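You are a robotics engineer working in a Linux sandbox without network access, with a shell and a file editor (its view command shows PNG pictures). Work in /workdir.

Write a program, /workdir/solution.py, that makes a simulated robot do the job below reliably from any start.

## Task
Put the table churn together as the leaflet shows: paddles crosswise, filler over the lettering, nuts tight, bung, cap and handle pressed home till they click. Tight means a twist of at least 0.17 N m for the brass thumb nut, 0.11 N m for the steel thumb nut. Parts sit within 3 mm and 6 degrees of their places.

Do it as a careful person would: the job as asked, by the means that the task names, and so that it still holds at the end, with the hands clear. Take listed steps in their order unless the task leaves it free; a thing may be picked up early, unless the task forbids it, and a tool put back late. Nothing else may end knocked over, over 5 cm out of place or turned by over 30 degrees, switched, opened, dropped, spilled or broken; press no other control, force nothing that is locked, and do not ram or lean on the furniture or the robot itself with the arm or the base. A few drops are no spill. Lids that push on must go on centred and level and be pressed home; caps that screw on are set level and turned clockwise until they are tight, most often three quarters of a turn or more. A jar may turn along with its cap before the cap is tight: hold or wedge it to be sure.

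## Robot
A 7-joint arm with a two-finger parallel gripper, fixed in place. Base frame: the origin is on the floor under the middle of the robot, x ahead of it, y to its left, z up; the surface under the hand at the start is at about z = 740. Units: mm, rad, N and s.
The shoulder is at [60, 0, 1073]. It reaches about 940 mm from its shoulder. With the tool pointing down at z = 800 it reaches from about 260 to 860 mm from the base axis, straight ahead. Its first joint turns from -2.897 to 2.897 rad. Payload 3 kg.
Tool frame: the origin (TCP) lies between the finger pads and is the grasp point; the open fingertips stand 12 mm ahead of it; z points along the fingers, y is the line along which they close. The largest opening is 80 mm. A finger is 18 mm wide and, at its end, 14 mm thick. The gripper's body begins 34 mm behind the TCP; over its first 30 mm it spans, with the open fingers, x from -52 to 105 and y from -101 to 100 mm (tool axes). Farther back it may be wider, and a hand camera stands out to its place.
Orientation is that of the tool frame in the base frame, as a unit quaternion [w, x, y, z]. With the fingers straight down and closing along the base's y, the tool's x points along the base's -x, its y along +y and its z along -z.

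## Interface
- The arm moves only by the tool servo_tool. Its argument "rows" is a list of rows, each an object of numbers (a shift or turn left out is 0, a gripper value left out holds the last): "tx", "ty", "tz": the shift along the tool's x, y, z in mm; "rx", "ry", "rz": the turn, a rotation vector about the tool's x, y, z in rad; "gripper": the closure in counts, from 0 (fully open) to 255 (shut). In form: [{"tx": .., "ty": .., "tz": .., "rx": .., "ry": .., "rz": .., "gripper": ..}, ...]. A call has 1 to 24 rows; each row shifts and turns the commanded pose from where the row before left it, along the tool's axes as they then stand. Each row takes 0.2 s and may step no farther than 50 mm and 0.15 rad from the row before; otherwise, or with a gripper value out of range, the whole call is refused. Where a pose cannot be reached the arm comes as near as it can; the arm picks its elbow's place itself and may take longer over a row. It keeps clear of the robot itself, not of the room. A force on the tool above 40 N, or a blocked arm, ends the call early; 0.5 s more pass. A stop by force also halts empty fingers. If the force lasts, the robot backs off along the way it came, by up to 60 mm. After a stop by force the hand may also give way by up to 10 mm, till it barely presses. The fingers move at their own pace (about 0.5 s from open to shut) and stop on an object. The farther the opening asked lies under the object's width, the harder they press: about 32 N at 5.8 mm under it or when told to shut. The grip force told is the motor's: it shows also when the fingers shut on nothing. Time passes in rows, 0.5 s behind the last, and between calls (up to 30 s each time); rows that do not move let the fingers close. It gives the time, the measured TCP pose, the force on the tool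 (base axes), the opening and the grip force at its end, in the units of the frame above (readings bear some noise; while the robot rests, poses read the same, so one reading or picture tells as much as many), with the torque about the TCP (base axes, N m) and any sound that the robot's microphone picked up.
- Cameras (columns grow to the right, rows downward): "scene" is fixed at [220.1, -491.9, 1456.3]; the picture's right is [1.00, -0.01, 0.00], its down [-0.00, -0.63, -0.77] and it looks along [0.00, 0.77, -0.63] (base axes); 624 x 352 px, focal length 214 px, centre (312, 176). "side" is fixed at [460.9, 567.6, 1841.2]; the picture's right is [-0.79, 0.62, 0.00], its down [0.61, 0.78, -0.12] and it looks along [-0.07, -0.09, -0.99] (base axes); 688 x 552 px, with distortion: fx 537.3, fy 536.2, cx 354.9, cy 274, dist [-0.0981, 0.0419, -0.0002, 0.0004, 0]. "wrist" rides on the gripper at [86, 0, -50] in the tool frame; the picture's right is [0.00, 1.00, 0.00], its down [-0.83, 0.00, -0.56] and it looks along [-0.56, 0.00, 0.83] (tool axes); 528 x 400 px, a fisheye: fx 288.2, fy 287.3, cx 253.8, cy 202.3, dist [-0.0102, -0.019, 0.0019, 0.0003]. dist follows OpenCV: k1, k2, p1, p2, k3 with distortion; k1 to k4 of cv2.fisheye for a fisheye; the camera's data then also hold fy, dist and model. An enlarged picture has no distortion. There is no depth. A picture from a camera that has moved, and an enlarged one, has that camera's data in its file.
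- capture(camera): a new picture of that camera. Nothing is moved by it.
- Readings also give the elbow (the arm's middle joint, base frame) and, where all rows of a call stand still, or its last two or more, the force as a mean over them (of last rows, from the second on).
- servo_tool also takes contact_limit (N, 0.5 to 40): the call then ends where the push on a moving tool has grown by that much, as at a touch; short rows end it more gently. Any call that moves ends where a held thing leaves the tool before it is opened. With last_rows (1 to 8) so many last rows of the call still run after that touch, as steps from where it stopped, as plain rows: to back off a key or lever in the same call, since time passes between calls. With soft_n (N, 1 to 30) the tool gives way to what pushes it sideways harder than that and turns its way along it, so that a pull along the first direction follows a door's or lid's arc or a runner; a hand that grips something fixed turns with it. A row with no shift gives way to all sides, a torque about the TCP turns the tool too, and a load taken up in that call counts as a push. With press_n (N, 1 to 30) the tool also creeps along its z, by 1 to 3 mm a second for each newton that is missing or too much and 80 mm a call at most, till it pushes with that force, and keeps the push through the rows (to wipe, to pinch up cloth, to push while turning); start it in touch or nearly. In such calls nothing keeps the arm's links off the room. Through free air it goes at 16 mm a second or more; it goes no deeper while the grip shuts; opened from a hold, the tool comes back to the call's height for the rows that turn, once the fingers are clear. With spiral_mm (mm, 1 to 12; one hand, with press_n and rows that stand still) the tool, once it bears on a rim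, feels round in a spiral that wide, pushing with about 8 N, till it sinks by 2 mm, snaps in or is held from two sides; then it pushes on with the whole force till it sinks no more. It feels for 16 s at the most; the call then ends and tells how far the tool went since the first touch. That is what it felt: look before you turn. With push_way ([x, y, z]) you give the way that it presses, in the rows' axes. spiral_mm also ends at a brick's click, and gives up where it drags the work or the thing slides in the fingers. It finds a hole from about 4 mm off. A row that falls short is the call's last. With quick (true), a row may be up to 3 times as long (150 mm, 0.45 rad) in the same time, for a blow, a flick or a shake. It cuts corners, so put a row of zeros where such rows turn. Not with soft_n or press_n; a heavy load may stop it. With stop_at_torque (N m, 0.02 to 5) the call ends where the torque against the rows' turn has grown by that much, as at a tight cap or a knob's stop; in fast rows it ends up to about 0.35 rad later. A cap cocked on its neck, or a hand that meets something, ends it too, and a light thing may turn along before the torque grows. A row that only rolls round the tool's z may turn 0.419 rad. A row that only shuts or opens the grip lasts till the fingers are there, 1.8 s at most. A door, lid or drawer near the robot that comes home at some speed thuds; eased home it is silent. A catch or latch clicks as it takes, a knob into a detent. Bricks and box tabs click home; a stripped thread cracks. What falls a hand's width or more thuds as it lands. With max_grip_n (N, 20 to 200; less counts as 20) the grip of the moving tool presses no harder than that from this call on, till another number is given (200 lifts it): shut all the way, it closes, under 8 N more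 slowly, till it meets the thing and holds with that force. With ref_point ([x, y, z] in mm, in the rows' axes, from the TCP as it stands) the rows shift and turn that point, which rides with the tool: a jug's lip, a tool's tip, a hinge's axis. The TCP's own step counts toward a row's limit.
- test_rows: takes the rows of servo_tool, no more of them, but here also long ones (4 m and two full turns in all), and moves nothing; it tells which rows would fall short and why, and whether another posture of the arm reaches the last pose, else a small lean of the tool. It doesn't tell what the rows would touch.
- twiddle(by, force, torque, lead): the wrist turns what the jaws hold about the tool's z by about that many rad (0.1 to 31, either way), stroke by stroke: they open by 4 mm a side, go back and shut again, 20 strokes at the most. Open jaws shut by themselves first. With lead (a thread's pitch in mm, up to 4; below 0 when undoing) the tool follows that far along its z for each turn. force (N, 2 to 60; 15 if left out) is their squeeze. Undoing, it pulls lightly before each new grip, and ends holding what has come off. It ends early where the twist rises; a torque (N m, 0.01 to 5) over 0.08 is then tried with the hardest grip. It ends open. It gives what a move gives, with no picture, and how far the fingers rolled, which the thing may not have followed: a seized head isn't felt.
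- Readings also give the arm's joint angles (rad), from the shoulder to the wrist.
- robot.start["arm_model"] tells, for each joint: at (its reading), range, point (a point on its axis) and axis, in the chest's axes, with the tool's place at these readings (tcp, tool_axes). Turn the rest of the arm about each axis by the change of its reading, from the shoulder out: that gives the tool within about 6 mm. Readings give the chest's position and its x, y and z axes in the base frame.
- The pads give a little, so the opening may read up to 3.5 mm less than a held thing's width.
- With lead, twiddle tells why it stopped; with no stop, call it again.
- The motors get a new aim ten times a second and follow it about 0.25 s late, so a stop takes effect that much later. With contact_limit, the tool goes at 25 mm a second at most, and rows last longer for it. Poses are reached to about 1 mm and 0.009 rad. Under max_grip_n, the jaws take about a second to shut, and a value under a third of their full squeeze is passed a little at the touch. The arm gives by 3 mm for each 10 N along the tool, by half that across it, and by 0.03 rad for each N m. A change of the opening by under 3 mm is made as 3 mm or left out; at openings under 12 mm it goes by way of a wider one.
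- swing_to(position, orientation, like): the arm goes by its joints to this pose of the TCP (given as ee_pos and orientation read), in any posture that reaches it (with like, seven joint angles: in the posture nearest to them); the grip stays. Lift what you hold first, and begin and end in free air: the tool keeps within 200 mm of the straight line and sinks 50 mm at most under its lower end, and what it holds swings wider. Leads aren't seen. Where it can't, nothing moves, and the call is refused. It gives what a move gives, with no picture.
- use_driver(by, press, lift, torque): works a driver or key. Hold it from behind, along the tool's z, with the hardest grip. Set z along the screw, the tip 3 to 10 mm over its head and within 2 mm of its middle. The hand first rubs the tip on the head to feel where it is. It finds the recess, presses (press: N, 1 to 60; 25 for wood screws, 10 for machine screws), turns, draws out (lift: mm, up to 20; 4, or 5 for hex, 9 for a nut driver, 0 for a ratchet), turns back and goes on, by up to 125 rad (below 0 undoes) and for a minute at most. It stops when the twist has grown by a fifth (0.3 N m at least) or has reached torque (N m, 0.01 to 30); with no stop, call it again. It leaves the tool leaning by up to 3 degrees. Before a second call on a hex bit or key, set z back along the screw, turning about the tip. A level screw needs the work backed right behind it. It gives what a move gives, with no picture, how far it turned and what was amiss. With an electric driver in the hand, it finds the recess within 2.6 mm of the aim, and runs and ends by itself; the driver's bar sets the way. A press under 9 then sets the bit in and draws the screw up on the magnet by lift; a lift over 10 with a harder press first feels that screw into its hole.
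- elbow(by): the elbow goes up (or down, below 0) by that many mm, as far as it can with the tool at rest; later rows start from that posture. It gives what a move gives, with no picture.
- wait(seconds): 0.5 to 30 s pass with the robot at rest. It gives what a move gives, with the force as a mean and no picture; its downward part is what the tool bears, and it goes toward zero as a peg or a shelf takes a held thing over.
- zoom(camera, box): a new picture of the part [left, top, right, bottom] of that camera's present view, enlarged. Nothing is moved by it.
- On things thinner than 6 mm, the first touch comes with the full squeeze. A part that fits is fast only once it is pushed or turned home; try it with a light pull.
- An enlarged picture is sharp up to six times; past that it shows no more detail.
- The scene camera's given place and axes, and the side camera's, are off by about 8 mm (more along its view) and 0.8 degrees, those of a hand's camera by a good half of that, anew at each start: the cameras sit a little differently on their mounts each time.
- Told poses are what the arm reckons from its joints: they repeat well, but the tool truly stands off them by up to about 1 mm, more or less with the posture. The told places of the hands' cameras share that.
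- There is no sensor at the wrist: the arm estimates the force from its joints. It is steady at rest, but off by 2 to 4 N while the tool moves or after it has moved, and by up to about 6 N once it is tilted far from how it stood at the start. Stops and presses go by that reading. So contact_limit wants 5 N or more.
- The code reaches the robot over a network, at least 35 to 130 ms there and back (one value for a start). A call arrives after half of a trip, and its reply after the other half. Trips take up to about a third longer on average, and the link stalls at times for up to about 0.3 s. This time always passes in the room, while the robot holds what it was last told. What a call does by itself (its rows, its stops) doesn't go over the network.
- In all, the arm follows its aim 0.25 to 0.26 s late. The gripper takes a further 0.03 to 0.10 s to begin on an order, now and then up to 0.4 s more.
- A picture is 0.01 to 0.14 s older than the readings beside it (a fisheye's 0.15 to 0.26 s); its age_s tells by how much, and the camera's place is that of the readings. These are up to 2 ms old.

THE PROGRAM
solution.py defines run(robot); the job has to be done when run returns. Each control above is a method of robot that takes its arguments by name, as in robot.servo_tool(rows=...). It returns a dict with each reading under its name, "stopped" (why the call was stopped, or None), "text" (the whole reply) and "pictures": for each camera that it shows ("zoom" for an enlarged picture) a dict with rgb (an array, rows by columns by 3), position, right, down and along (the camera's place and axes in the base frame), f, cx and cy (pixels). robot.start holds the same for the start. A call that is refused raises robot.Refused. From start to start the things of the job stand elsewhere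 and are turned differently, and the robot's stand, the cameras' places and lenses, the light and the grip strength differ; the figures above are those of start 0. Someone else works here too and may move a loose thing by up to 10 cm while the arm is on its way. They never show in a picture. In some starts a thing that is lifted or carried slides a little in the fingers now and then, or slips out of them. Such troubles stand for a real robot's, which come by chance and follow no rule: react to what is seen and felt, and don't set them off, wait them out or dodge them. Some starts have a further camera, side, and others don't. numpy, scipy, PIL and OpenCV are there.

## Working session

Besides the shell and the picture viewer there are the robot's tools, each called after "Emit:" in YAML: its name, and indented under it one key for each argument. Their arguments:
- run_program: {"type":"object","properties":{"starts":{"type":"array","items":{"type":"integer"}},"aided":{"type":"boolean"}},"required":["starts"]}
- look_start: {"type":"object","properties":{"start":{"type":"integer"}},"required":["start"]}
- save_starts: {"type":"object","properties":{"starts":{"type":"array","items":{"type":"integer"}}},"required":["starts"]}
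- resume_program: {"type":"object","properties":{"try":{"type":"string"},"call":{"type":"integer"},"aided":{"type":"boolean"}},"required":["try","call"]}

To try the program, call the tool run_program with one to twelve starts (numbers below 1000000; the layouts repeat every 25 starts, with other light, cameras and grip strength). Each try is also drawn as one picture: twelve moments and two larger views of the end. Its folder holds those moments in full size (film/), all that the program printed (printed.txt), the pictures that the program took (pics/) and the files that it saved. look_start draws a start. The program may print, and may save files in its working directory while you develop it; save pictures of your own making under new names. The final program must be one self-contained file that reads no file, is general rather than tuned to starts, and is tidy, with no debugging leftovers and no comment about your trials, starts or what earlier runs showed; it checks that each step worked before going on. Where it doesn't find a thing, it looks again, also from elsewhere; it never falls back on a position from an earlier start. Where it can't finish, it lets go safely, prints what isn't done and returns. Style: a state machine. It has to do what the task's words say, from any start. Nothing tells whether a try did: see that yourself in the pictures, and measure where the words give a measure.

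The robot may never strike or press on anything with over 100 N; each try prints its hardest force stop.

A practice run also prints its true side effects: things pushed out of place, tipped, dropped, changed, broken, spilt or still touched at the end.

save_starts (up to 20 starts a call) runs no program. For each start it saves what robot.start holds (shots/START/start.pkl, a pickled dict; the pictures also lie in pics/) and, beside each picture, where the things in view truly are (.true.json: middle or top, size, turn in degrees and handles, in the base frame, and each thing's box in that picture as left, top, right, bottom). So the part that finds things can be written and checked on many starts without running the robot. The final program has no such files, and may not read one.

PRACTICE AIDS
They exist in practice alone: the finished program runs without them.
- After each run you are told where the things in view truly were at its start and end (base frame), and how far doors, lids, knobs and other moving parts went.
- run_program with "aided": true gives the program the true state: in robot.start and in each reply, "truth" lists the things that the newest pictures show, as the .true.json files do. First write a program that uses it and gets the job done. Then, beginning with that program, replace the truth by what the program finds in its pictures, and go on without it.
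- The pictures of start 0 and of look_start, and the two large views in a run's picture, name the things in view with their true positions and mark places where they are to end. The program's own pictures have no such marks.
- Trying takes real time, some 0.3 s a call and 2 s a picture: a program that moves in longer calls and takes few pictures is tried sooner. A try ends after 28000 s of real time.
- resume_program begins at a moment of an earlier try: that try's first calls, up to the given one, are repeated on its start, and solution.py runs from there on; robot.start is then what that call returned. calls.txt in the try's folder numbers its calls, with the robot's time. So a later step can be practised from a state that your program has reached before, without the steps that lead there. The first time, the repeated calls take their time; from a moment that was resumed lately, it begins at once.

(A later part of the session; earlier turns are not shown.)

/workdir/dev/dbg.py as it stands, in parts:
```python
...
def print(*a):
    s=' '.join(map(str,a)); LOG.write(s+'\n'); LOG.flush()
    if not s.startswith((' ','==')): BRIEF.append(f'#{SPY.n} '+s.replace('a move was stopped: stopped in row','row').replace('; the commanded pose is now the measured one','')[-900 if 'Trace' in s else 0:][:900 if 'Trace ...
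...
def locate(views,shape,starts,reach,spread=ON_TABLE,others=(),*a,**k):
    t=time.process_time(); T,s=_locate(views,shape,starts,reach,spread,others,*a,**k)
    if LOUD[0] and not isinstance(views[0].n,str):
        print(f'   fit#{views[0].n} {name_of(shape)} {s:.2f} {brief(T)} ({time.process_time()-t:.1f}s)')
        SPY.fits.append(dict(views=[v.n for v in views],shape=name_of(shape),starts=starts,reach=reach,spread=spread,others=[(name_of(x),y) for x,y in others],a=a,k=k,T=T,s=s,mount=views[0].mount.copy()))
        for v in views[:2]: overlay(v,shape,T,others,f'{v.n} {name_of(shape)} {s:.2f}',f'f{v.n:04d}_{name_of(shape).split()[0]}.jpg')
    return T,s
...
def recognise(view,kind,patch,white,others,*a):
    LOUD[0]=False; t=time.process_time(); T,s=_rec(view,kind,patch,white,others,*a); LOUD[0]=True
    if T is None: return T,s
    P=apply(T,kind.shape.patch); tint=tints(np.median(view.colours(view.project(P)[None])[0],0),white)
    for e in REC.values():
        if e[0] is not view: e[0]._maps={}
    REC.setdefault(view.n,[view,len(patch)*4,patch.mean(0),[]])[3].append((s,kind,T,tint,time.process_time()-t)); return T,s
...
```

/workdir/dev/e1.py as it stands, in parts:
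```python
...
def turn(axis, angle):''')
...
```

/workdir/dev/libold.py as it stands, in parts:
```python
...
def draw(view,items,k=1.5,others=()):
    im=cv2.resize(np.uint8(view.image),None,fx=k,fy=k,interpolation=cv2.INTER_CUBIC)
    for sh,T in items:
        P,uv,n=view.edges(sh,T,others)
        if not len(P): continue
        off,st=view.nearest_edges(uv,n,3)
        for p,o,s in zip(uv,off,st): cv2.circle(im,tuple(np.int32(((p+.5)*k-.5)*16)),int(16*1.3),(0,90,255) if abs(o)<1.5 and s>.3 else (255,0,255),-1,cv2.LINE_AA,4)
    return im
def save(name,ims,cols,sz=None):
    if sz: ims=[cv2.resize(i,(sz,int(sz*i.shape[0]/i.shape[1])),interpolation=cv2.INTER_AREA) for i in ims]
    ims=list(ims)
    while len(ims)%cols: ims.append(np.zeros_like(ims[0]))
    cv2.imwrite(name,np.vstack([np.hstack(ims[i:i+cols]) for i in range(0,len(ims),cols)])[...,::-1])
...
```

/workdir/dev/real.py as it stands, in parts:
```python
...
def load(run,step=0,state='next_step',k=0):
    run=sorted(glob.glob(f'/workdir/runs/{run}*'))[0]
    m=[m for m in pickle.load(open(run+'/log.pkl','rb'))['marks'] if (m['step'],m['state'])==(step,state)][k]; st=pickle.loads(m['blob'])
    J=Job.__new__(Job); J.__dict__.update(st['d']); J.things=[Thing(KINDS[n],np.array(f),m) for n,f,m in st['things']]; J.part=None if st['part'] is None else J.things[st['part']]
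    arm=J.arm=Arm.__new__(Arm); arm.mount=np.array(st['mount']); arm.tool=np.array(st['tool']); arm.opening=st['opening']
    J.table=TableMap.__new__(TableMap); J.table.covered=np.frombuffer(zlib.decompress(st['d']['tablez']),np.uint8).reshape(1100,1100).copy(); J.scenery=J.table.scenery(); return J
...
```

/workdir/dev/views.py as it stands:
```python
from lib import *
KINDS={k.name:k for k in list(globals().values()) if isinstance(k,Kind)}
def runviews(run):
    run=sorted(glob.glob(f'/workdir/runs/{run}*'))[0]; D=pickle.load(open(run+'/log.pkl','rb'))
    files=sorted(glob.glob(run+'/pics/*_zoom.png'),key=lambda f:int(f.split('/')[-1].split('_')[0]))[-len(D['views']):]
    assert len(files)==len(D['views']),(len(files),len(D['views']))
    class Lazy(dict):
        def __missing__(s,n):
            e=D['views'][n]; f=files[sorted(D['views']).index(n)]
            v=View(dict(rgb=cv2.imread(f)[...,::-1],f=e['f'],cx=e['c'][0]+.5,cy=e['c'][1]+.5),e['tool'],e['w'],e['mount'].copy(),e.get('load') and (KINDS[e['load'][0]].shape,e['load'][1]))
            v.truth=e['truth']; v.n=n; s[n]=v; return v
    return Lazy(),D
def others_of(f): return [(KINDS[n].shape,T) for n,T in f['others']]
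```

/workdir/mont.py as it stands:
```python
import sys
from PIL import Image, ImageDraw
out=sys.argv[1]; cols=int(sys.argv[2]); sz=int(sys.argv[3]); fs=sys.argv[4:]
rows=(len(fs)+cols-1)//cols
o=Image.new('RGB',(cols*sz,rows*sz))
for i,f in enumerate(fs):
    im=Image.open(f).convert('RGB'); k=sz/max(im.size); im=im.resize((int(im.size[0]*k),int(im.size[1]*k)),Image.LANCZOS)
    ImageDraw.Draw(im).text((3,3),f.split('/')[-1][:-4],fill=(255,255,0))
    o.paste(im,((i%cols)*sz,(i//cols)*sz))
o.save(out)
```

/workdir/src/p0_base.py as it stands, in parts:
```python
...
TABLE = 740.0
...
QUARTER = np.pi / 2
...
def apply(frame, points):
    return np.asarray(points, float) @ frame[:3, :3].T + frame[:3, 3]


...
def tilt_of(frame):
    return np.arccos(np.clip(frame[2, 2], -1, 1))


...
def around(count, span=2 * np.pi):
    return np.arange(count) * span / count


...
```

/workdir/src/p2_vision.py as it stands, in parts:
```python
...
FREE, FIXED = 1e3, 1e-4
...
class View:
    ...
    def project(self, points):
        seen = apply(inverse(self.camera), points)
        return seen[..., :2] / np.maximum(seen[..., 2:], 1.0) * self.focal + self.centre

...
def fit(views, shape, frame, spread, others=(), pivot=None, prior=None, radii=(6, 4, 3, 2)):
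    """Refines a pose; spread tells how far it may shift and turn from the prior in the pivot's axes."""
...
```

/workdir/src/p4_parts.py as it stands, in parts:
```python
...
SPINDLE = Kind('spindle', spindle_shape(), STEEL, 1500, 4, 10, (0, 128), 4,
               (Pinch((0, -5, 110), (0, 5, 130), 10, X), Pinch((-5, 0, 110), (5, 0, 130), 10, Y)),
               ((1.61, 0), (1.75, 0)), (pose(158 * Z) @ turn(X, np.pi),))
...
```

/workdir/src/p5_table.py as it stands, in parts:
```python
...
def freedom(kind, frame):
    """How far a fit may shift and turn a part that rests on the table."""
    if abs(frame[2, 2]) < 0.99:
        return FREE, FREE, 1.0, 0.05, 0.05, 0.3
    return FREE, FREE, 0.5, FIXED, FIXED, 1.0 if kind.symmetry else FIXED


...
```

Emit:
run_program:
  starts: [50,51,52,53,54,55]
  aided: true

```text
start 50: the program ran to its end; ended at 363 s after 162 calls; force stops 0; side effects: none; picture: runs/037_start50/film.png
truly, at the start (base frame, mm): churn crock middle [515.0, 509.0, 804.0], turned 175.0 degrees; churn spindle middle [382.0, 635.0, 821.0], turned -47.0 degrees; churn paddle middle [331.0, 786.0, 752.0], turned -46.0 degrees; churn paddle middle [176.0, 628.0, 752.0], turned 133.0 degrees; paddle collar middle [449.0, 331.0, 747.0], turned 157.0 degrees; churn lid middle [674.0, 219.0, 767.0], turned 151.0 degrees; churn pinion middle [321.0, 610.0, 750.0], turned 135.0 degrees; crank wheel middle [511.0, 284.0, 760.0], turned -122.0 degrees; brass thumb nut middle [329.0, 537.0, 747.0], turned -165.0 degrees; brass thumb nut middle [420.0, 373.0, 747.0], turned 63.0 degrees; spindle cap middle [256.0, 510.0, 748.0], turned -86.0 degrees; steel thumb nut middle [652.0, 55.0, 746.0], turned -98.0 degrees; crank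 handle middle [771.0, 378.0, 750.0], turned 174.0 degrees; filler bung middle [253.0, 424.0, 752.0], turned -74.0 degrees; spindle holder middle [386.0, 637.0, 749.0], turned -62.0 degrees
truly, at the end (base frame, mm): churn crock middle [515.0, 509.0, 804.0], turned 175.0 degrees; churn spindle middle [516.0, 509.0, 824.0], turned -6.0 degrees; churn paddle middle [331.0, 786.0, 752.0], turned -46.0 degrees; churn paddle middle [176.0, 628.0, 752.0], turned 133.0 degrees; paddle collar middle [449.0, 331.0, 747.0], turned 157.0 degrees; churn lid middle [674.0, 219.0, 767.0], turned 151.0 degrees; churn pinion middle [321.0, 610.0, 750.0], turned 135.0 degrees; crank wheel middle [511.0, 284.0, 760.0], turned -122.0 degrees; brass thumb nut middle [329.0, 537.0, 747.0], turned -165.0 degrees; brass thumb nut middle [420.0, 373.0, 747.0], turned 63.0 degrees; spindle cap middle [256.0, 510.0, 748.0], turned -86.0 degrees; steel thumb nut middle [652.0, 55.0, 746.0], turned -98.0 degrees; crank handle middle [771.0, 378.0, 750.0], turned 174.0 degrees; filler bung middle [253.0, 424.0, 752.0], turned -74.0 degrees; table churn leaflet middle [715.0, 647.0, 873.0], turned -45.0 degrees; spindle holder middle [390.0, 636.0, 749.0], turned -66.0 degrees
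#94 spindle: DROP wall=418 rss=342

start 51: the program ran to its end; ended at 1630 s after 608 calls; force stops 0; side effects: none; picture: runs/037_start51/film.png
truly, at the start (base frame, mm): churn crock middle [502.0, 382.0, 804.0], turned -32.0 degrees; churn spindle middle [498.0, 596.0, 821.0], turned -32.0 degrees; churn paddle middle [292.0, 585.0, 752.0], turned 34.0 degrees; churn paddle middle [350.0, 318.0, 752.0], turned 100.0 degrees; paddle collar middle [191.0, 568.0, 747.0], turned 80.0 degrees; churn lid middle [872.0, 172.0, 767.0], turned -152.0 degrees; churn pinion middle [436.0, 621.0, 750.0], turned 62.0 degrees; crank wheel middle [687.0, 322.0, 760.0], turned 88.0 degrees; brass thumb nut middle [460.0, 265.0, 747.0], turned -47.0 degrees; brass thumb nut middle [609.0, 447.0, 747.0], turned 171.0 degrees; spindle cap middle [356.0, 526.0, 748.0], turned 166.0 degrees; steel thumb nut middle [553.0, 145.0, 746.0], turned -19.0 degrees; crank handle middle [602.0, 118.0, 750.0], turned 130.0 degrees; filler bung middle [656.0, 466.0, 752.0], turned 141.0 degrees
truly, at the end (base frame, mm): churn crock middle [502.0, 382.0, 804.0], turned -32.0 degrees; churn spindle middle [535.0, 680.0, 755.0], turned -4.0 degrees; churn paddle middle [292.0, 585.0, 752.0], turned 34.0 degrees; churn paddle middle [350.0, 318.0, 752.0], turned 100.0 degrees; paddle collar middle [191.0, 568.0, 747.0], turned 80.0 degrees; churn lid middle [872.0, 172.0, 767.0], turned -152.0 degrees; churn pinion middle [436.0, 621.0, 750.0], turned 62.0 degrees; crank wheel middle [687.0, 322.0, 760.0], turned 88.0 degrees; brass thumb nut middle [460.0, 265.0, 747.0], turned -47.0 degrees; brass thumb nut middle [609.0, 447.0, 747.0], turned 171.0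 degrees; spindle cap middle [356.0, 526.0, 748.0], turned 166.0 degrees; steel thumb nut middle [553.0, 145.0, 746.0], turned -19.0 degrees; crank handle middle [602.0, 118.0, 750.0], turned 130.0 degrees; filler bung middle [656.0, 466.0, 752.0], turned 141.0 degrees; table churn leaflet middle [755.0, 581.0, 873.0], turned -42.0 degrees; spindle holder middle [501.0, 599.0, 749.0], turned -47.0 degrees
#291 spindle: not found: spindle
#347 spindle: not found: spindle
#396 spindle: not found: spindle
#446 spindle: not found: spindle
#498 spindle: not found: spindle
#547 spindle: not found: spindle
#599 spindle: not found: spindle
#608 Not done: spindle, first paddle, collar, second paddle, lid, first brass nut, second brass nut, bung, pinion,  wall=1742 rss=355

start 52: the program ran to its end; ended at 356 s after 155 calls; force stops 0; side effects: none; picture: runs/037_start52/film.png
truly, at the start (base frame, mm): churn crock middle [542.0, 436.0, 804.0], turned 44.0 degrees; churn spindle middle [472.0, 614.0, 821.0], turned -51.0 degrees; churn paddle middle [218.0, 624.0, 752.0], turned -112.0 degrees; churn paddle middle [385.0, 745.0, 752.0], turned 111.0 degrees; paddle collar middle [405.0, 305.0, 747.0], turned 98.0 degrees; churn lid middle [852.0, 280.0, 767.0], turned -76.0 degrees; churn pinion middle [402.0, 647.0, 750.0], turned -21.0 degrees; crank wheel middle [672.0, 193.0, 760.0], turned 172.0 degrees; brass thumb nut middle [353.0, 535.0, 747.0], turned -157.0 degrees; brass thumb nut middle [369.0, 458.0, 747.0], turned -82.0 degrees; spindle cap middle [616.0, 533.0, 748.0], turned -99.0 degrees; steel thumb nut middle [530.0, 212.0, 746.0], turned 0.0 degrees; crank handle middle [636.0, 322.0, 750.0], turned -19.0 degrees;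 filler bung middle [285.0, 506.0, 752.0], turned -68.0 degrees
truly, at the end (base frame, mm): churn crock middle [542.0, 436.0, 804.0], turned 44.0 degrees; churn spindle middle [546.0, 439.0, 824.0], turned -46.0 degrees; churn paddle middle [218.0, 624.0, 752.0], turned -112.0 degrees; churn paddle middle [385.0, 745.0, 752.0], turned 111.0 degrees; paddle collar middle [405.0, 305.0, 747.0], turned 98.0 degrees; churn lid middle [852.0, 280.0, 767.0], turned -76.0 degrees; churn pinion middle [402.0, 647.0, 750.0], turned -21.0 degrees; crank wheel middle [672.0, 193.0, 760.0], turned 172.0 degrees; brass thumb nut middle [353.0, 535.0, 747.0], turned -157.0 degrees; brass thumb nut middle [369.0, 458.0, 747.0], turned -82.0 degrees; spindle cap middle [616.0, 533.0, 748.0], turned -99.0 degrees; steel thumb nut middle [530.0, 212.0, 746.0], turned 0.0 degrees; crank handle middle [636.0, 322.0, 750.0], turned -19.0 degrees; filler bung middle [285.0, 506.0, 752.0], turned -68.0 degrees; table churn leaflet middle [705.0, 643.0, 873.0], turned -49.0 degrees; spindle holder middle [475.0, 616.0, 749.0], turned -66.0 degrees
#88 spindle: DROP wall=410 rss=344

start 53: the program ran to its end; ended at 1835 s after 678 calls; force stops 0; side effects: none; picture: runs/037_start53/film.png
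truly, at the start (base frame, mm): churn crock middle [479.0, 274.0, 804.0], turned 3.0 degrees; churn spindle middle [402.0, 563.0, 821.0], turned -25.0 degrees; churn paddle middle [183.0, 595.0, 752.0], turned 123.0 degrees; churn paddle middle [387.0, 730.0, 752.0], turned 148.0 degrees; paddle collar middle [618.0, 387.0, 747.0], turned -94.0 degrees; churn lid middle [742.0, 234.0, 767.0], turned 37.0 degrees; churn pinion middle [366.0, 475.0, 750.0], turned -68.0 degrees; crank wheel middle [684.0, 18.0, 760.0], turned -72.0 degrees; brass thumb nut middle [659.0, 435.0, 747.0], turned -21.0 degrees; brass thumb nut middle [214.0, 328.0, 747.0], turned -101.0 degrees; spindle cap middle [481.0, 491.0, 748.0], turned -129.0 degrees; steel thumb nut middle [613.0, 153.0, 746.0], turned -75.0 degrees; crank handle middle [593.0, 65.0, 750.0], turned 64.0 degrees; filler bung middle [411.0, 437.0, 752.0], turned -57.0 degrees; spindle holder middle [405.0, 566.0, 749.0], turned -40.0 degrees
truly, at the end (base frame, mm): churn crock middle [479.0, 274.0, 804.0], turned 3.0 degrees; churn spindle middle [353.0, 481.0, 754.0], turned 137.0 degrees; churn paddle middle [183.0, 595.0, 752.0], turned 123.0 degrees; churn paddle middle [387.0, 730.0, 752.0], turned 148.0 degrees; paddle collar middle [618.0, 387.0, 747.0], turned -94.0 degrees; churn lid middle [742.0, 234.0, 767.0], turned 37.0 degrees; churn pinion middle [377.0, 471.0, 750.0], turned -71.0 degrees; crank wheel middle [684.0, 18.0, 760.0], turned -72.0 degrees; brass thumb nut middle [659.0, 435.0, 747.0], turned -21.0 degrees; brass thumb nut middle [214.0, 328.0, 747.0], turned -101.0 degrees; spindle cap middle [481.0, 491.0, 748.0], turned -129.0 degrees; steel thumb nut middle [613.0, 153.0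, 746.0], turned -75.0 degrees; crank handle middle [593.0, 65.0, 750.0], turned 64.0 degrees; filler bung middle [411.0, 437.0, 752.0], turned -57.0 degrees; spindle holder middle [405.0, 565.0, 749.0], turned -40.0 degrees
#333 spindle: not found: spindle
#391 spindle: not found: spindle
#444 spindle: not found: spindle
#505 spindle: not found: spindle
#555 spindle: not found: spindle
#607 spindle: not found: spindle
#669 spindle: not found: spindle
#678 Not done: spindle, first paddle, collar, second paddle, lid, first brass nut, second brass nut, bung, pinion,  wall=1906 rss=338

start 54: the program ran to its end; ended at 495 s after 211 calls; force stops 0; side effects: none; picture: runs/037_start54/film.png
truly, at the start (base frame, mm): churn crock middle [382.0, 421.0, 804.0], turned -41.0 degrees; churn spindle middle [313.0, 600.0, 821.0], turned -54.0 degrees; churn paddle middle [250.0, 739.0, 752.0], turned 95.0 degrees; churn paddle middle [159.0, 479.0, 752.0], turned -57.0 degrees; paddle collar middle [281.0, 506.0, 747.0], turned -150.0 degrees; churn lid middle [688.0, 249.0, 767.0], turned -109.0 degrees; churn pinion middle [582.0, 413.0, 750.0], turned 66.0 degrees; crank wheel middle [537.0, 124.0, 760.0], turned -27.0 degrees; brass thumb nut middle [97.0, 598.0, 747.0], turned 13.0 degrees; brass thumb nut middle [537.0, 281.0, 747.0], turned 112.0 degrees; spindle cap middle [337.0, 699.0, 748.0], turned -172.0 degrees; steel thumb nut middle [368.0, 196.0, 746.0], turned -158.0 degrees; crank handle middle [614.0, 80.0, 750.0], turned 91.0 degrees; filler bung middle [252.0, 394.0, 752.0], turned 139.0 degrees
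truly, at the end (base frame, mm): churn crock middle [382.0, 421.0, 804.0], turned -41.0 degrees; churn spindle middle [385.0, 424.0, 824.0], turned 140.0 degrees; churn paddle middle [250.0, 739.0, 752.0], turned 95.0 degrees; churn paddle middle [159.0, 479.0, 752.0], turned -57.0 degrees; paddle collar middle [281.0, 505.0, 747.0], turned -150.0 degrees; churn lid middle [688.0, 249.0, 767.0], turned -109.0 degrees; churn pinion middle [582.0, 413.0, 750.0], turned 66.0 degrees; crank wheel middle [537.0, 124.0, 760.0], turned -27.0 degrees; brass thumb nut middle [97.0, 598.0, 747.0], turned 13.0 degrees; brass thumb nut middle [537.0, 281.0, 747.0], turned 112.0 degrees; spindle cap middle [337.0, 699.0, 748.0], turned -172.0 degrees; steel thumb nut middle [368.0, 196.0, 746.0], turned -158.0 degrees; crank handle middle [614.0, 80.0, 750.0], turned 91.0 degrees; filler bung middle [231.0, 335.0, 752.0], turned 132.0 degrees; spindle holder middle [317.0, 602.0, 749.0], turned -69.0 degrees; table churn leaflet middle [623.0, 671.0, 873.0], turned -41.0 degrees
#89 spindle: DROP wall=540 rss=349

start 55: the program ran to its end; ended at 1743 s after 651 calls; force stops 0; side effects: none; picture: runs/037_start55/film.png
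truly, at the start (base frame, mm): churn crock middle [630.0, 351.0, 804.0], turned -57.0 degrees; churn spindle middle [388.0, 484.0, 821.0], turned -30.0 degrees; churn paddle middle [511.0, 545.0, 752.0], turned 76.0 degrees; churn paddle middle [483.0, 247.0, 752.0], turned 170.0 degrees; paddle collar middle [393.0, 370.0, 747.0], turned 111.0 degrees; churn lid middle [893.0, 106.0, 767.0], turned 106.0 degrees; churn pinion middle [245.0, 510.0, 750.0], turned 69.0 degrees; crank wheel middle [594.0, 148.0, 760.0], turned -43.0 degrees; brass thumb nut middle [706.0, 461.0, 747.0], turned 160.0 degrees; brass thumb nut middle [870.0, -83.0, 747.0], turned 147.0 degrees; spindle cap middle [510.0, 410.0, 748.0], turned -121.0 degrees; steel thumb nut middle [794.0, 6.0, 746.0], turned 85.0 degrees; crank handle middle [700.0, -15.0, 750.0], turned 152.0 degrees; filler bung middle [321.0, 464.0, 752.0], turned 175.0 degrees
truly, at the end (base frame, mm): churn crock middle [630.0, 351.0, 804.0], turned -57.0 degrees; churn spindle middle [344.0, 411.0, 754.0], turned 61.0 degrees; churn paddle middle [511.0, 545.0, 752.0], turned 76.0 degrees; churn paddle middle [483.0, 247.0, 752.0], turned 170.0 degrees; paddle collar middle [393.0, 370.0, 747.0], turned 111.0 degrees; churn lid middle [893.0, 106.0, 767.0], turned 106.0 degrees; churn pinion middle [245.0, 510.0, 750.0], turned 69.0 degrees; crank wheel middle [594.0, 148.0, 760.0], turned -43.0 degrees; brass thumb nut middle [706.0, 461.0, 747.0], turned 160.0 degrees; brass thumb nut middle [870.0, -83.0, 747.0], turned 147.0 degrees; spindle cap middle [510.0, 410.0, 748.0], turned -121.0 degrees; steel thumb nut middle [794.0, 6.0, 746.0], turned 85.0 degrees; crank handle middle [700.0, -15.0, 750.0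], turned 152.0 degrees; filler bung middle [321.0, 464.0, 752.0], turned 175.0 degrees; table churn leaflet middle [844.0, 535.0, 873.0], turned -40.0 degrees; spindle holder middle [391.0, 487.0, 749.0], turned -44.0 degrees
#299 spindle: not found: spindle
#356 spindle: not found: spindle
#426 spindle: not found: spindle
#477 spindle: not found: spindle
#525 spindle: not found: spindle
#592 spindle: not found: spindle
#642 spindle: not found: spindle
#651 Not done: spindle, first paddle, collar, second paddle, lid, first brass nut, second brass nut, bung, pinion,  wall=1798 rss=334
```

```bash
cd /workdir/runs; for r in 51 53 55; do echo == $r; grep -v "hardest press" 037_start$r/log.txt | awk '/dropped from/{f=1} f' | grep -E "dropped from|^[a-zA-Z]|patch#|fit#.*spindle" | cut -c1-170 | head -22; ls 037_start$r | grep -E "^(p0|map)" | tr '\n' ' ' | cut -c1-700; echo; done
```

```text
== 51
   dropped from [ 494.  593. 1028.] lean 0.10
spindle: DROP
   fit#125 spindle holder 0.57 [500.12 599.47 739.67] yaw 43.4 tilt 0.0 (0.3s)
   fit#125 spindle 0.17 [499.14 599.53 744.53] yaw 72.7 tilt 6.0 (4.8s)
   fit#125 spindle 0.17 [499.14 600.59 744.76] yaw 57.3 tilt 11.7 (12.0s)
   fit#130 spindle 0.18 [502.44 382.04 748.12] yaw -19.5 tilt 4.1 (6.2s)
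   fit#130 spindle 0.21 [502.42 383.87 748.66] yaw -30.4 tilt 13.5 (15.3s)
   patch#135 A=960 [841. 386.] ('crank wheel', 167) [ 0.01  0.02 -0.32] spindle=0.47/t1.6 4.8s
   patch#137 A=1392 [532. 648.] ('churn spindle', 32) [ 0.03  0.05 -0.54] spindle=0.46/t1.7 4.6s
spindle: not found: spindle
   fit#175 spindle holder 0.62 [499.9  599.34 739.61] yaw 43.4 tilt 0.0 (0.3s)
   fit#175 spindle 0.17 [499.05 600.24 744.9 ] yaw 59.7 tilt 4.6 (4.5s)
   fit#175 spindle 0.17 [498.4  598.09 744.66] yaw 62.8 tilt 1.2 (10.9s)
   fit#180 spindle 0.18 [501.96 383.83 747.42] yaw 28.6 tilt 4.8 (5.6s)
   fit#180 spindle 0.22 [500.76 383.42 748.04] yaw -27.1 tilt 12.1 (14.2s)
   patch#186 A=944 [843. 385.] ('crank wheel', 168) [ 0.    0.03 -0.37] spindle=0.45/t1.6 4.7s
   patch#188 A=4156 [540. 681.] ('churn spindle', 5) [ 0.04  0.02 -0.39] spindle=0.47/t1.7 10.2s
spindle: not found: spindle
   fit#226 spindle holder 0.59 [499.88 598.96 738.82] yaw 43.4 tilt 0.0 (0.3s)
   fit#226 spindle 0.16 [498.55 598.61 744.43] yaw 74.1 tilt 4.7 (4.4s)
   fit#226 spindle 0.18 [497.98 598.91 744.72] yaw 54.9 tilt 8.5 (11.5s)
   fit#231 spindle 0.20 [501.45 384.09 748.29] yaw -18.4 tilt 4.0 (5.5s)
map0040.png map0067.png map0122.png map0137.png map0173.png map0188.png map0223.png map0239.png map0273.png map0291.png map0328.png map0347.png map0381.png map0396.png map0430.png map0446.png map0482.png map0498.png map0532.png map0547.png map0582.png map0599.png p0033.jpg p0035.jpg p0038.jpg p0040.jpg p0042.jpg p0044.jpg p0046.jpg p0049.jpg p0051.jpg p0053.jpg p0056.jpg p0059.jpg p0061.jpg p0064.jpg p0067.jpg p0135.jpg p0137.jpg p0186.jpg p0188.jpg p0237.jpg p0239.jpg p0289.jpg p0291.jpg p0345.jpg p0347.jpg p0394.jpg p0396.jpg p0444.jpg p0446.jpg p0496.jpg p0498.jpg p0545.jpg p0547.jpg p0597.jpg p0599.jpg 

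== 53
   dropped from [399. 558. 970.] lean -0.07
spindle: DROP
   fit#133 spindle holder 0.57 [403.37 565.15 739.84] yaw 50.6 tilt 0.0 (0.3s)
   fit#133 spindle 0.07 [402.62 567.39 744.42] yaw 77.6 tilt 6.4 (4.4s)
   fit#133 spindle 0.09 [403.1  566.27 744.29] yaw 81.2 tilt 9.2 (11.0s)
   fit#138 spindle 0.14 [479.8  273.71 747.61] yaw 26.6 tilt 5.4 (5.4s)
   fit#138 spindle 0.14 [477.26 275.02 748.13] yaw 2.6 tilt 9.8 (13.5s)
   patch#143 A=1156 [329. 450.] ('churn spindle', 39) [ 0.07  0.06 -0.55] spindle=0.38/t1.8 4.6s
   patch#145 A=888 [378. 509.] ('churn spindle', 38) [ 0.02  0.02 -0.66] spindle=0.43/t1.8 4.8s
   patch#148 A=1264 [787. 392.] ('brass thumb nut', 135) [0.02 0.02 0.1 ] spindle=0.43/t1.5 4.7s
   patch#150 A=1088 [498. 665.] ('churn paddle', 128) [ 0.19  0.07 -0.53] spindle=0.27/t1.5 4.9s
   patch#153 A=764 [601. 785.] ('churn paddle', 221) [ 0.03  0.03 -0.16] spindle=0.43/t1.5 4.7s
   patch#156 A=736 [379. 510.] ('churn spindle', 39) [ 0.03  0.02 -0.42] spindle=0.42/t1.6 4.6s
   patch#158 A=996 [329. 449.] ('churn spindle', 40) [ 0.03  0.04 -0.69] spindle=0.40/t1.6 4.9s
spindle: not found: spindle
   fit#198 spindle holder 0.60 [403.38 565.25 739.96] yaw 50.6 tilt 0.0 (0.3s)
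   fit#198 spindle 0.09 [399.46 565.23 744.99] yaw 96.5 tilt 6.8 (4.1s)
   fit#198 spindle 0.11 [402.4  564.88 744.9 ] yaw 56.3 tilt 13.3 (10.2s)
   fit#204 spindle 0.10 [480.03 275.35 747.76] yaw 8.0 tilt 3.6 (4.8s)
   fit#204 spindle 0.16 [478.26 276.52 748.3 ] yaw -0.9 tilt 13.5 (12.1s)
   patch#209 A=1100 [785. 391.] ('brass thumb nut', 133) [0.02 0.02 0.13] spindle=0.44/t1.5 4.7s
   patch#211 A=1068 [497. 664.] ('churn paddle', 128) [0.02 0.01 0.15] spindle=0.27/t1.5 4.5s
map0040.png map0065.png map0073.png map0130.png map0158.png map0194.png map0211.png map0246.png map0265.png map0300.png map0333.png map0368.png map0391.png map0425.png map0444.png map0479.png map0505.png map0540.png map0555.png map0589.png map0607.png map0642.png map0669.png p0031.jpg p0034.jpg p0037.jpg p0040.jpg p0042.jpg p0044.jpg p0047.jpg p0049.jpg p0052.jpg p0054.jpg p0057.jpg p0059.jpg p0062.jpg p0065.jpg p0068.jpg p0071.jpg p0073.jpg p0143.jpg p0145.jpg p0148.jpg p0150.jpg p0153.jpg p0156.jpg p0158.jpg p0209.jpg p0211.jpg p0260.jpg p0262.jpg p0265.jpg p0317.jpg p0319.jpg p0322.jpg p0325.jpg p0328.jpg p0331.jpg p0333.jpg p0386.jpg p0389.jpg p0391.jpg p0438.jpg p0441.jpg p0444.jpg p049

== 55
   dropped from [384. 480. 995.] lean -0.09
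spindle: DROP
   fit#131 spindle holder 0.58 [389.52 487.97 740.21] yaw 45.6 tilt 0.0 (0.3s)
   fit#131 spindle 0.13 [387.25 489.11 744.27] yaw 89.4 tilt 6.2 (4.2s)
   fit#131 spindle 0.15 [389.   489.19 744.7 ] yaw 115.4 tilt 12.6 (10.6s)
   fit#136 spindle 0.18 [630.22 350.5  747.81] yaw -42.1 tilt 4.3 (4.4s)
   fit#136 spindle 0.18 [630.18 352.7  748.08] yaw -42.8 tilt 12.9 (11.6s)
   patch#141 A=1096 [636. 602.] ('churn paddle', 138) [ 0.25  0.07 -0.37] spindle=0.33/t1.5 4.7s
spindle: not found: spindle
   fit#180 spindle holder 0.59 [389.73 487.55 740.83] yaw 45.6 tilt 0.0 (0.3s)
   fit#180 spindle 0.14 [390.16 487.47 744.27] yaw 62.5 tilt 5.7 (4.1s)
   fit#180 spindle 0.14 [388.41 487.58 744.91] yaw 51.4 tilt 13.5 (10.2s)
   fit#186 spindle 0.17 [631.92 351.22 747.58] yaw -40.5 tilt 3.8 (4.3s)
   fit#186 spindle 0.19 [629.25 354.   748.27] yaw 18.5 tilt 12.9 (10.4s)
   patch#191 A=1088 [635. 606.] ('churn paddle', 138) [-0.   -0.    0.07] spindle=0.35/t1.4 4.7s
spindle: not found: spindle
   fit#231 spindle holder 0.61 [389.42 487.4  739.97] yaw 45.6 tilt 0.0 (0.3s)
   fit#231 spindle 0.13 [390.52 486.88 744.36] yaw 92.8 tilt 3.6 (3.9s)
   fit#231 spindle 0.14 [389.2  487.87 744.67] yaw 62.2 tilt 9.9 (10.1s)
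   fit#236 spindle 0.17 [630.67 353.49 748.08] yaw -41.9 tilt 4.3 (4.3s)
   fit#236 spindle 0.18 [628.29 353.23 748.09] yaw -38.0 tilt 10.3 (10.1s)
   patch#242 A=1096 [939. 344.] ('churn lid', 243) [0.01 0.02 0.04] spindle=0.45/t1.4 4.4s
map0036.png map0072.png map0128.png map0141.png map0176.png map0191.png map0227.png map0245.png map0282.png map0299.png map0335.png map0356.png map0392.png map0426.png map0463.png map0477.png map0512.png map0525.png map0560.png map0592.png map0629.png map0642.png p0030.jpg p0033.jpg p0036.jpg p0039.jpg p0042.jpg p0044.jpg p0047.jpg p0050.jpg p0053.jpg p0056.jpg p0059.jpg p0061.jpg p0064.jpg p0067.jpg p0069.jpg p0072.jpg p0141.jpg p0191.jpg p0242.jpg p0245.jpg p0299.jpg p0356.jpg p0405.jpg p0407.jpg p0410.jpg p0412.jpg p0414.jpg p0417.jpg p0420.jpg p0423.jpg p0426.jpg p0477.jpg p0525.jpg p0573.jpg p0576.jpg p0578.jpg p0580.jpg p0583.jpg p0586.jpg p0589.jpg p0592.jpg p0642.jpg 
```

```bash
cd /workdir/runs; for r in 50 52 54; do grep -v "hardest press" 037_start$r/log.txt | awk '/dropped from/{f=1} f' | grep -E "dropped from|^[a-zA-Z=]|patch#" | cut -c1-110 | tr '\n' '|'; echo; done; python3 - <<'E'
from PIL import Image
for r,n in ((53,'0130'),(55,'0128'),(51,'0122')):
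    im=Image.open(f'/workdir/runs/037_start{r}/map{n}.png').crop((560,130,1000,570)); im.save(f'/workdir/pics/map{r}.png')
E
python3 ../mont.py ../pics/m.png 4 390 037_start51/p0137.jpg 037_start51/p0188.jpg 037_start53/p0143.jpg 037_start53/p0145.jpg 037_start53/p0148.jpg ../pics/map53.png ../pics/map55.png ../pics/map51.png
```

```text
   dropped from [378. 632. 950.] lean -0.01|spindle: DROP|== recover [spindle] call 94 t=201 wall=187|== survey [spindle] call 97 t=206 wall=190|== pick [spindle] call 133 t=273 wall=290|== mount [spindle] call 141 t=326 wall=373|== secure [spindle] call 154 t=350 wall=401|== check [spindle] call 154 t=350 wall=401|
   dropped from [ 468.  612. 1005.] lean 0.02|spindle: DROP|== recover [spindle] call 88 t=193 wall=178|== survey [spindle] call 91 t=198 wall=181|== pick [spindle] call 126 t=263 wall=279|== mount [spindle] call 134 t=318 wall=363|== secure [spindle] call 147 t=342 wall=393|== check [spindle] call 147 t=342 wall=393|
   dropped from [ 309.  598. 1009.] lean -0.06|spindle: DROP|== recover [spindle] call 89 t=196 wall=182|== survey [spindle] call 92 t=200 wall=185|   patch#129 A=1544 [231. 345.] ('filler bung', 9) [ 0.12  0.26 -0.03] bung=0.62/t0.0 0.8s|   patch#131 A=1640 [272. 440.] ('churn spindle', 32) [ 0.01  0.02 -0.22] bung=0.20/t1.0 0.8s|   patch#145 A=1640 [272. 440.] ('churn spindle', 32) [ 0.12  0.15 -0.23] spindle=0.56/t1.4 4.5s|   patch#148 A=1364 [717. 480.] ('churn pinion', 151) [0.01 0.02 0.07] spindle=0.44/t1.5 4.7s|   patch#150 A=1068 [420. 738.] ('spindle cap', 91) [ 0.1   0.09 -0.51] spindle=0.43/t1.6 4.7s|   patch#153 A=1420 [274. 444.] ('churn spindle', 36) [ 0.05  0.04 -0.48] spindle=0.66/t1.6 4.7s|== restage [spindle] call 153 t=360 wall=412|== pick [spindle] call 175 t=413 wall=458|== mount [spindle]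 call 188 t=443 wall=479|== secure [spindle] call 202 t=475 wall=517|== check [spindle] call 202 t=475 wall=517|
```

View /workdir/pics/m.png

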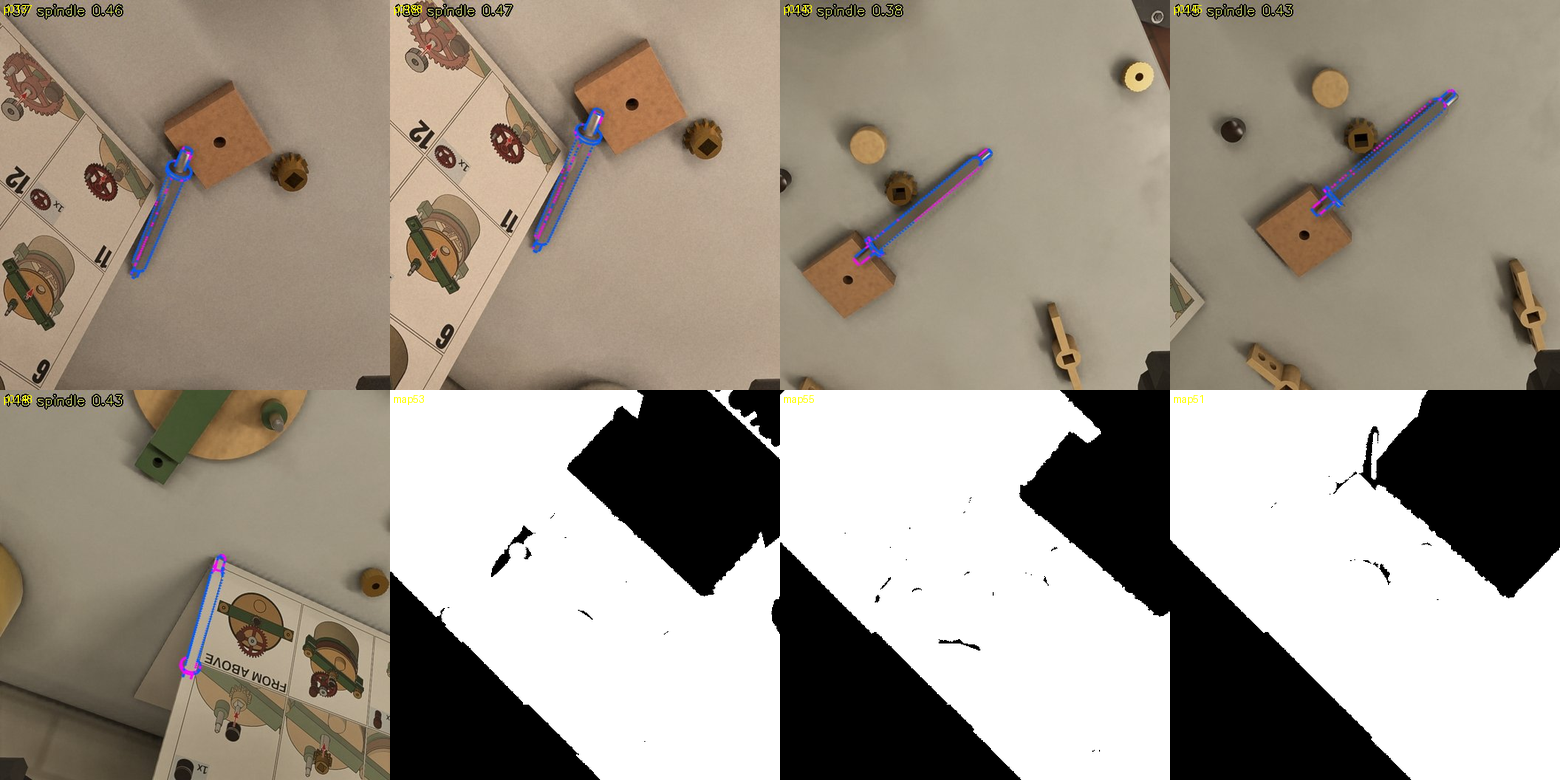

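```bash
cd /workdir/dev; cat > t_ls.py <<'E'
from real import *
from views import runviews
cases=(('037_start51',137,(532,648),1392),('037_start51',188,(540,681),4156),('037_start51',135,(841,386),960),('037_start53',143,(329,450),1156),('037_start53',145,(378,509),888),('037_start53',148,(787,392),1264),('037_start53',153,(601,785),764),('037_start54',145,(272,440),1640),('037_start54',153,(274,444),1420),('037_start54',150,(420,738),1068))
ims=[]
for run,n,c,A in cases:
    V,D=runviews(run); J=load(run,0,'survey',1); v=V[n]; known=[(t.kind.shape,t.frame) for t in J.things if t.kind is not SPINDLE]
    T,s=recognise(v,SPINDLE,np.array([[*c,TABLE]]*(A//4)),J.white,known,True); sp=freedom(SPINDLE,T); sh=SPINDLE.shape
    raw=fit([v],sh,T,sp,known)[1]
    R=[locate([v],sh,[T@turn(Z,a)],3,sp,known,count=2) for a in around(6,QUARTER)]
    R2=[locate([v],sh,[T@turn(Z,a)],3,(FREE,FREE,5,.15,.15,.3),known,count=2) for a in around(6,QUARTER)]
    B=max(R2,key=lambda r:r[1])[0]
    tr=[(t['centre'],t.get('tilt')) for t in v.truth if t['name']=='churn spindle']
    print(run[-2:],n,f'{s:.2f} raw {raw:.2f}',np.round([r[1] for r in R],2),np.round([r[1] for r in R2],2),apply(T,sh.middle).round(),round(np.degrees(tilt_of(T))),apply(B,sh.middle).round(),round(np.degrees(tilt_of(B))),tr,flush=True)
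    im=draw(v,[(sh,B)],2,known); p=np.int32(v.project(apply(B,sh.middle))*2); im=np.pad(im,((300,300),(300,300),(0,0)))[p[1]:p[1]+600,p[0]:p[0]+600]; ims.append(im)
save('../pics/m.png',[ims[i] for i in (0,3,4,8)],4,400)
E
python3 t_ls.py
```

```text
51 137 0.45 raw 0.52 [0.52 0.4  0.36 0.5  0.61 0.62] [0.64 0.63 0.64 0.64 0.64 0.64] [535. 678. 759.] 98 [535. 681. 755.] 98 [([535.0, 680.0, 755.0], 97)]
51 188 0.43 raw 0.46 [0.45 0.41 0.38 0.34 0.4  0.48] [0.47 0.47 0.41 0.37 0.51 0.49] [557. 719. 746.] 89 [558. 723. 743.] 90 [([535.0, 680.0, 755.0], 97)]
51 135 0.48 raw 0.48 [0.48 0.49 0.42 0.49 0.47 0.45] [0.5  0.5  0.49 0.51 0.51 0.46] [808. 411. 749.] 91 [807. 409. 744.] 94 [([535.0, 680.0, 755.0], 97)]
53 143 0.38 raw 0.42 [0.36 0.4  0.39 0.54 0.54 0.4 ] [0.43 0.42 0.6  0.62 0.57 0.42] [352. 478. 756.] 100 [351. 481. 753.] 97 [([353.0, 481.0, 754.0], 97)]
53 145 0.44 raw 0.47 [0.47 0.45 0.53 0.53 0.46 0.39] [0.47 0.47 0.55 0.55 0.43 0.39] [355. 478. 753.] 103 [351. 481. 754.] 99 [([353.0, 481.0, 754.0], 97)]
53 148 0.42 raw 0.43 [0.44 0.42 0.32 0.25 0.31 0.41] [0.44 0.44 0.34 0.43 0.43 0.42] [812. 425. 760.] 88 [811. 424. 763.] 88 [([353.0, 481.0, 754.0], 97)]
53 153 0.43 raw 0.44 [0.44 0.43 0.36 0.27 0.29 0.44] [0.44 0.43 0.43 0.38 0.29 0.42] [605. 806. 750.] 85 [605. 803. 752.] 84 [([353.0, 481.0, 754.0], 97)]
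54 145 0.50 raw 0.51 [0.51 0.46 0.33 0.41 0.51 0.53] [0.5  0.51 0.46 0.45 0.53 0.57] [257. 411. 751.] 104 [256. 411. 750.] 103 [([257.0, 412.0, 747.0], 92)]
54 153 0.45 raw 0.49 [0.49 0.47 0.34 0.32 0.4  0.47] [0.49 0.53 0.37 0.37 0.47 0.49] [256. 410. 751.] 77 [256. 410. 751.] 78 [([257.0, 412.0, 747.0], 92)]
54 150 0.42 raw 0.43 [0.43 0.42 0.44 0.35 0.34 0.34] [0.43 0.44 0.44 0.36 0.35 0.34] [459. 699. 748.] 93 [459. 700. 746.] 92 [([257.0, 412.0, 747.0], 92)]
```

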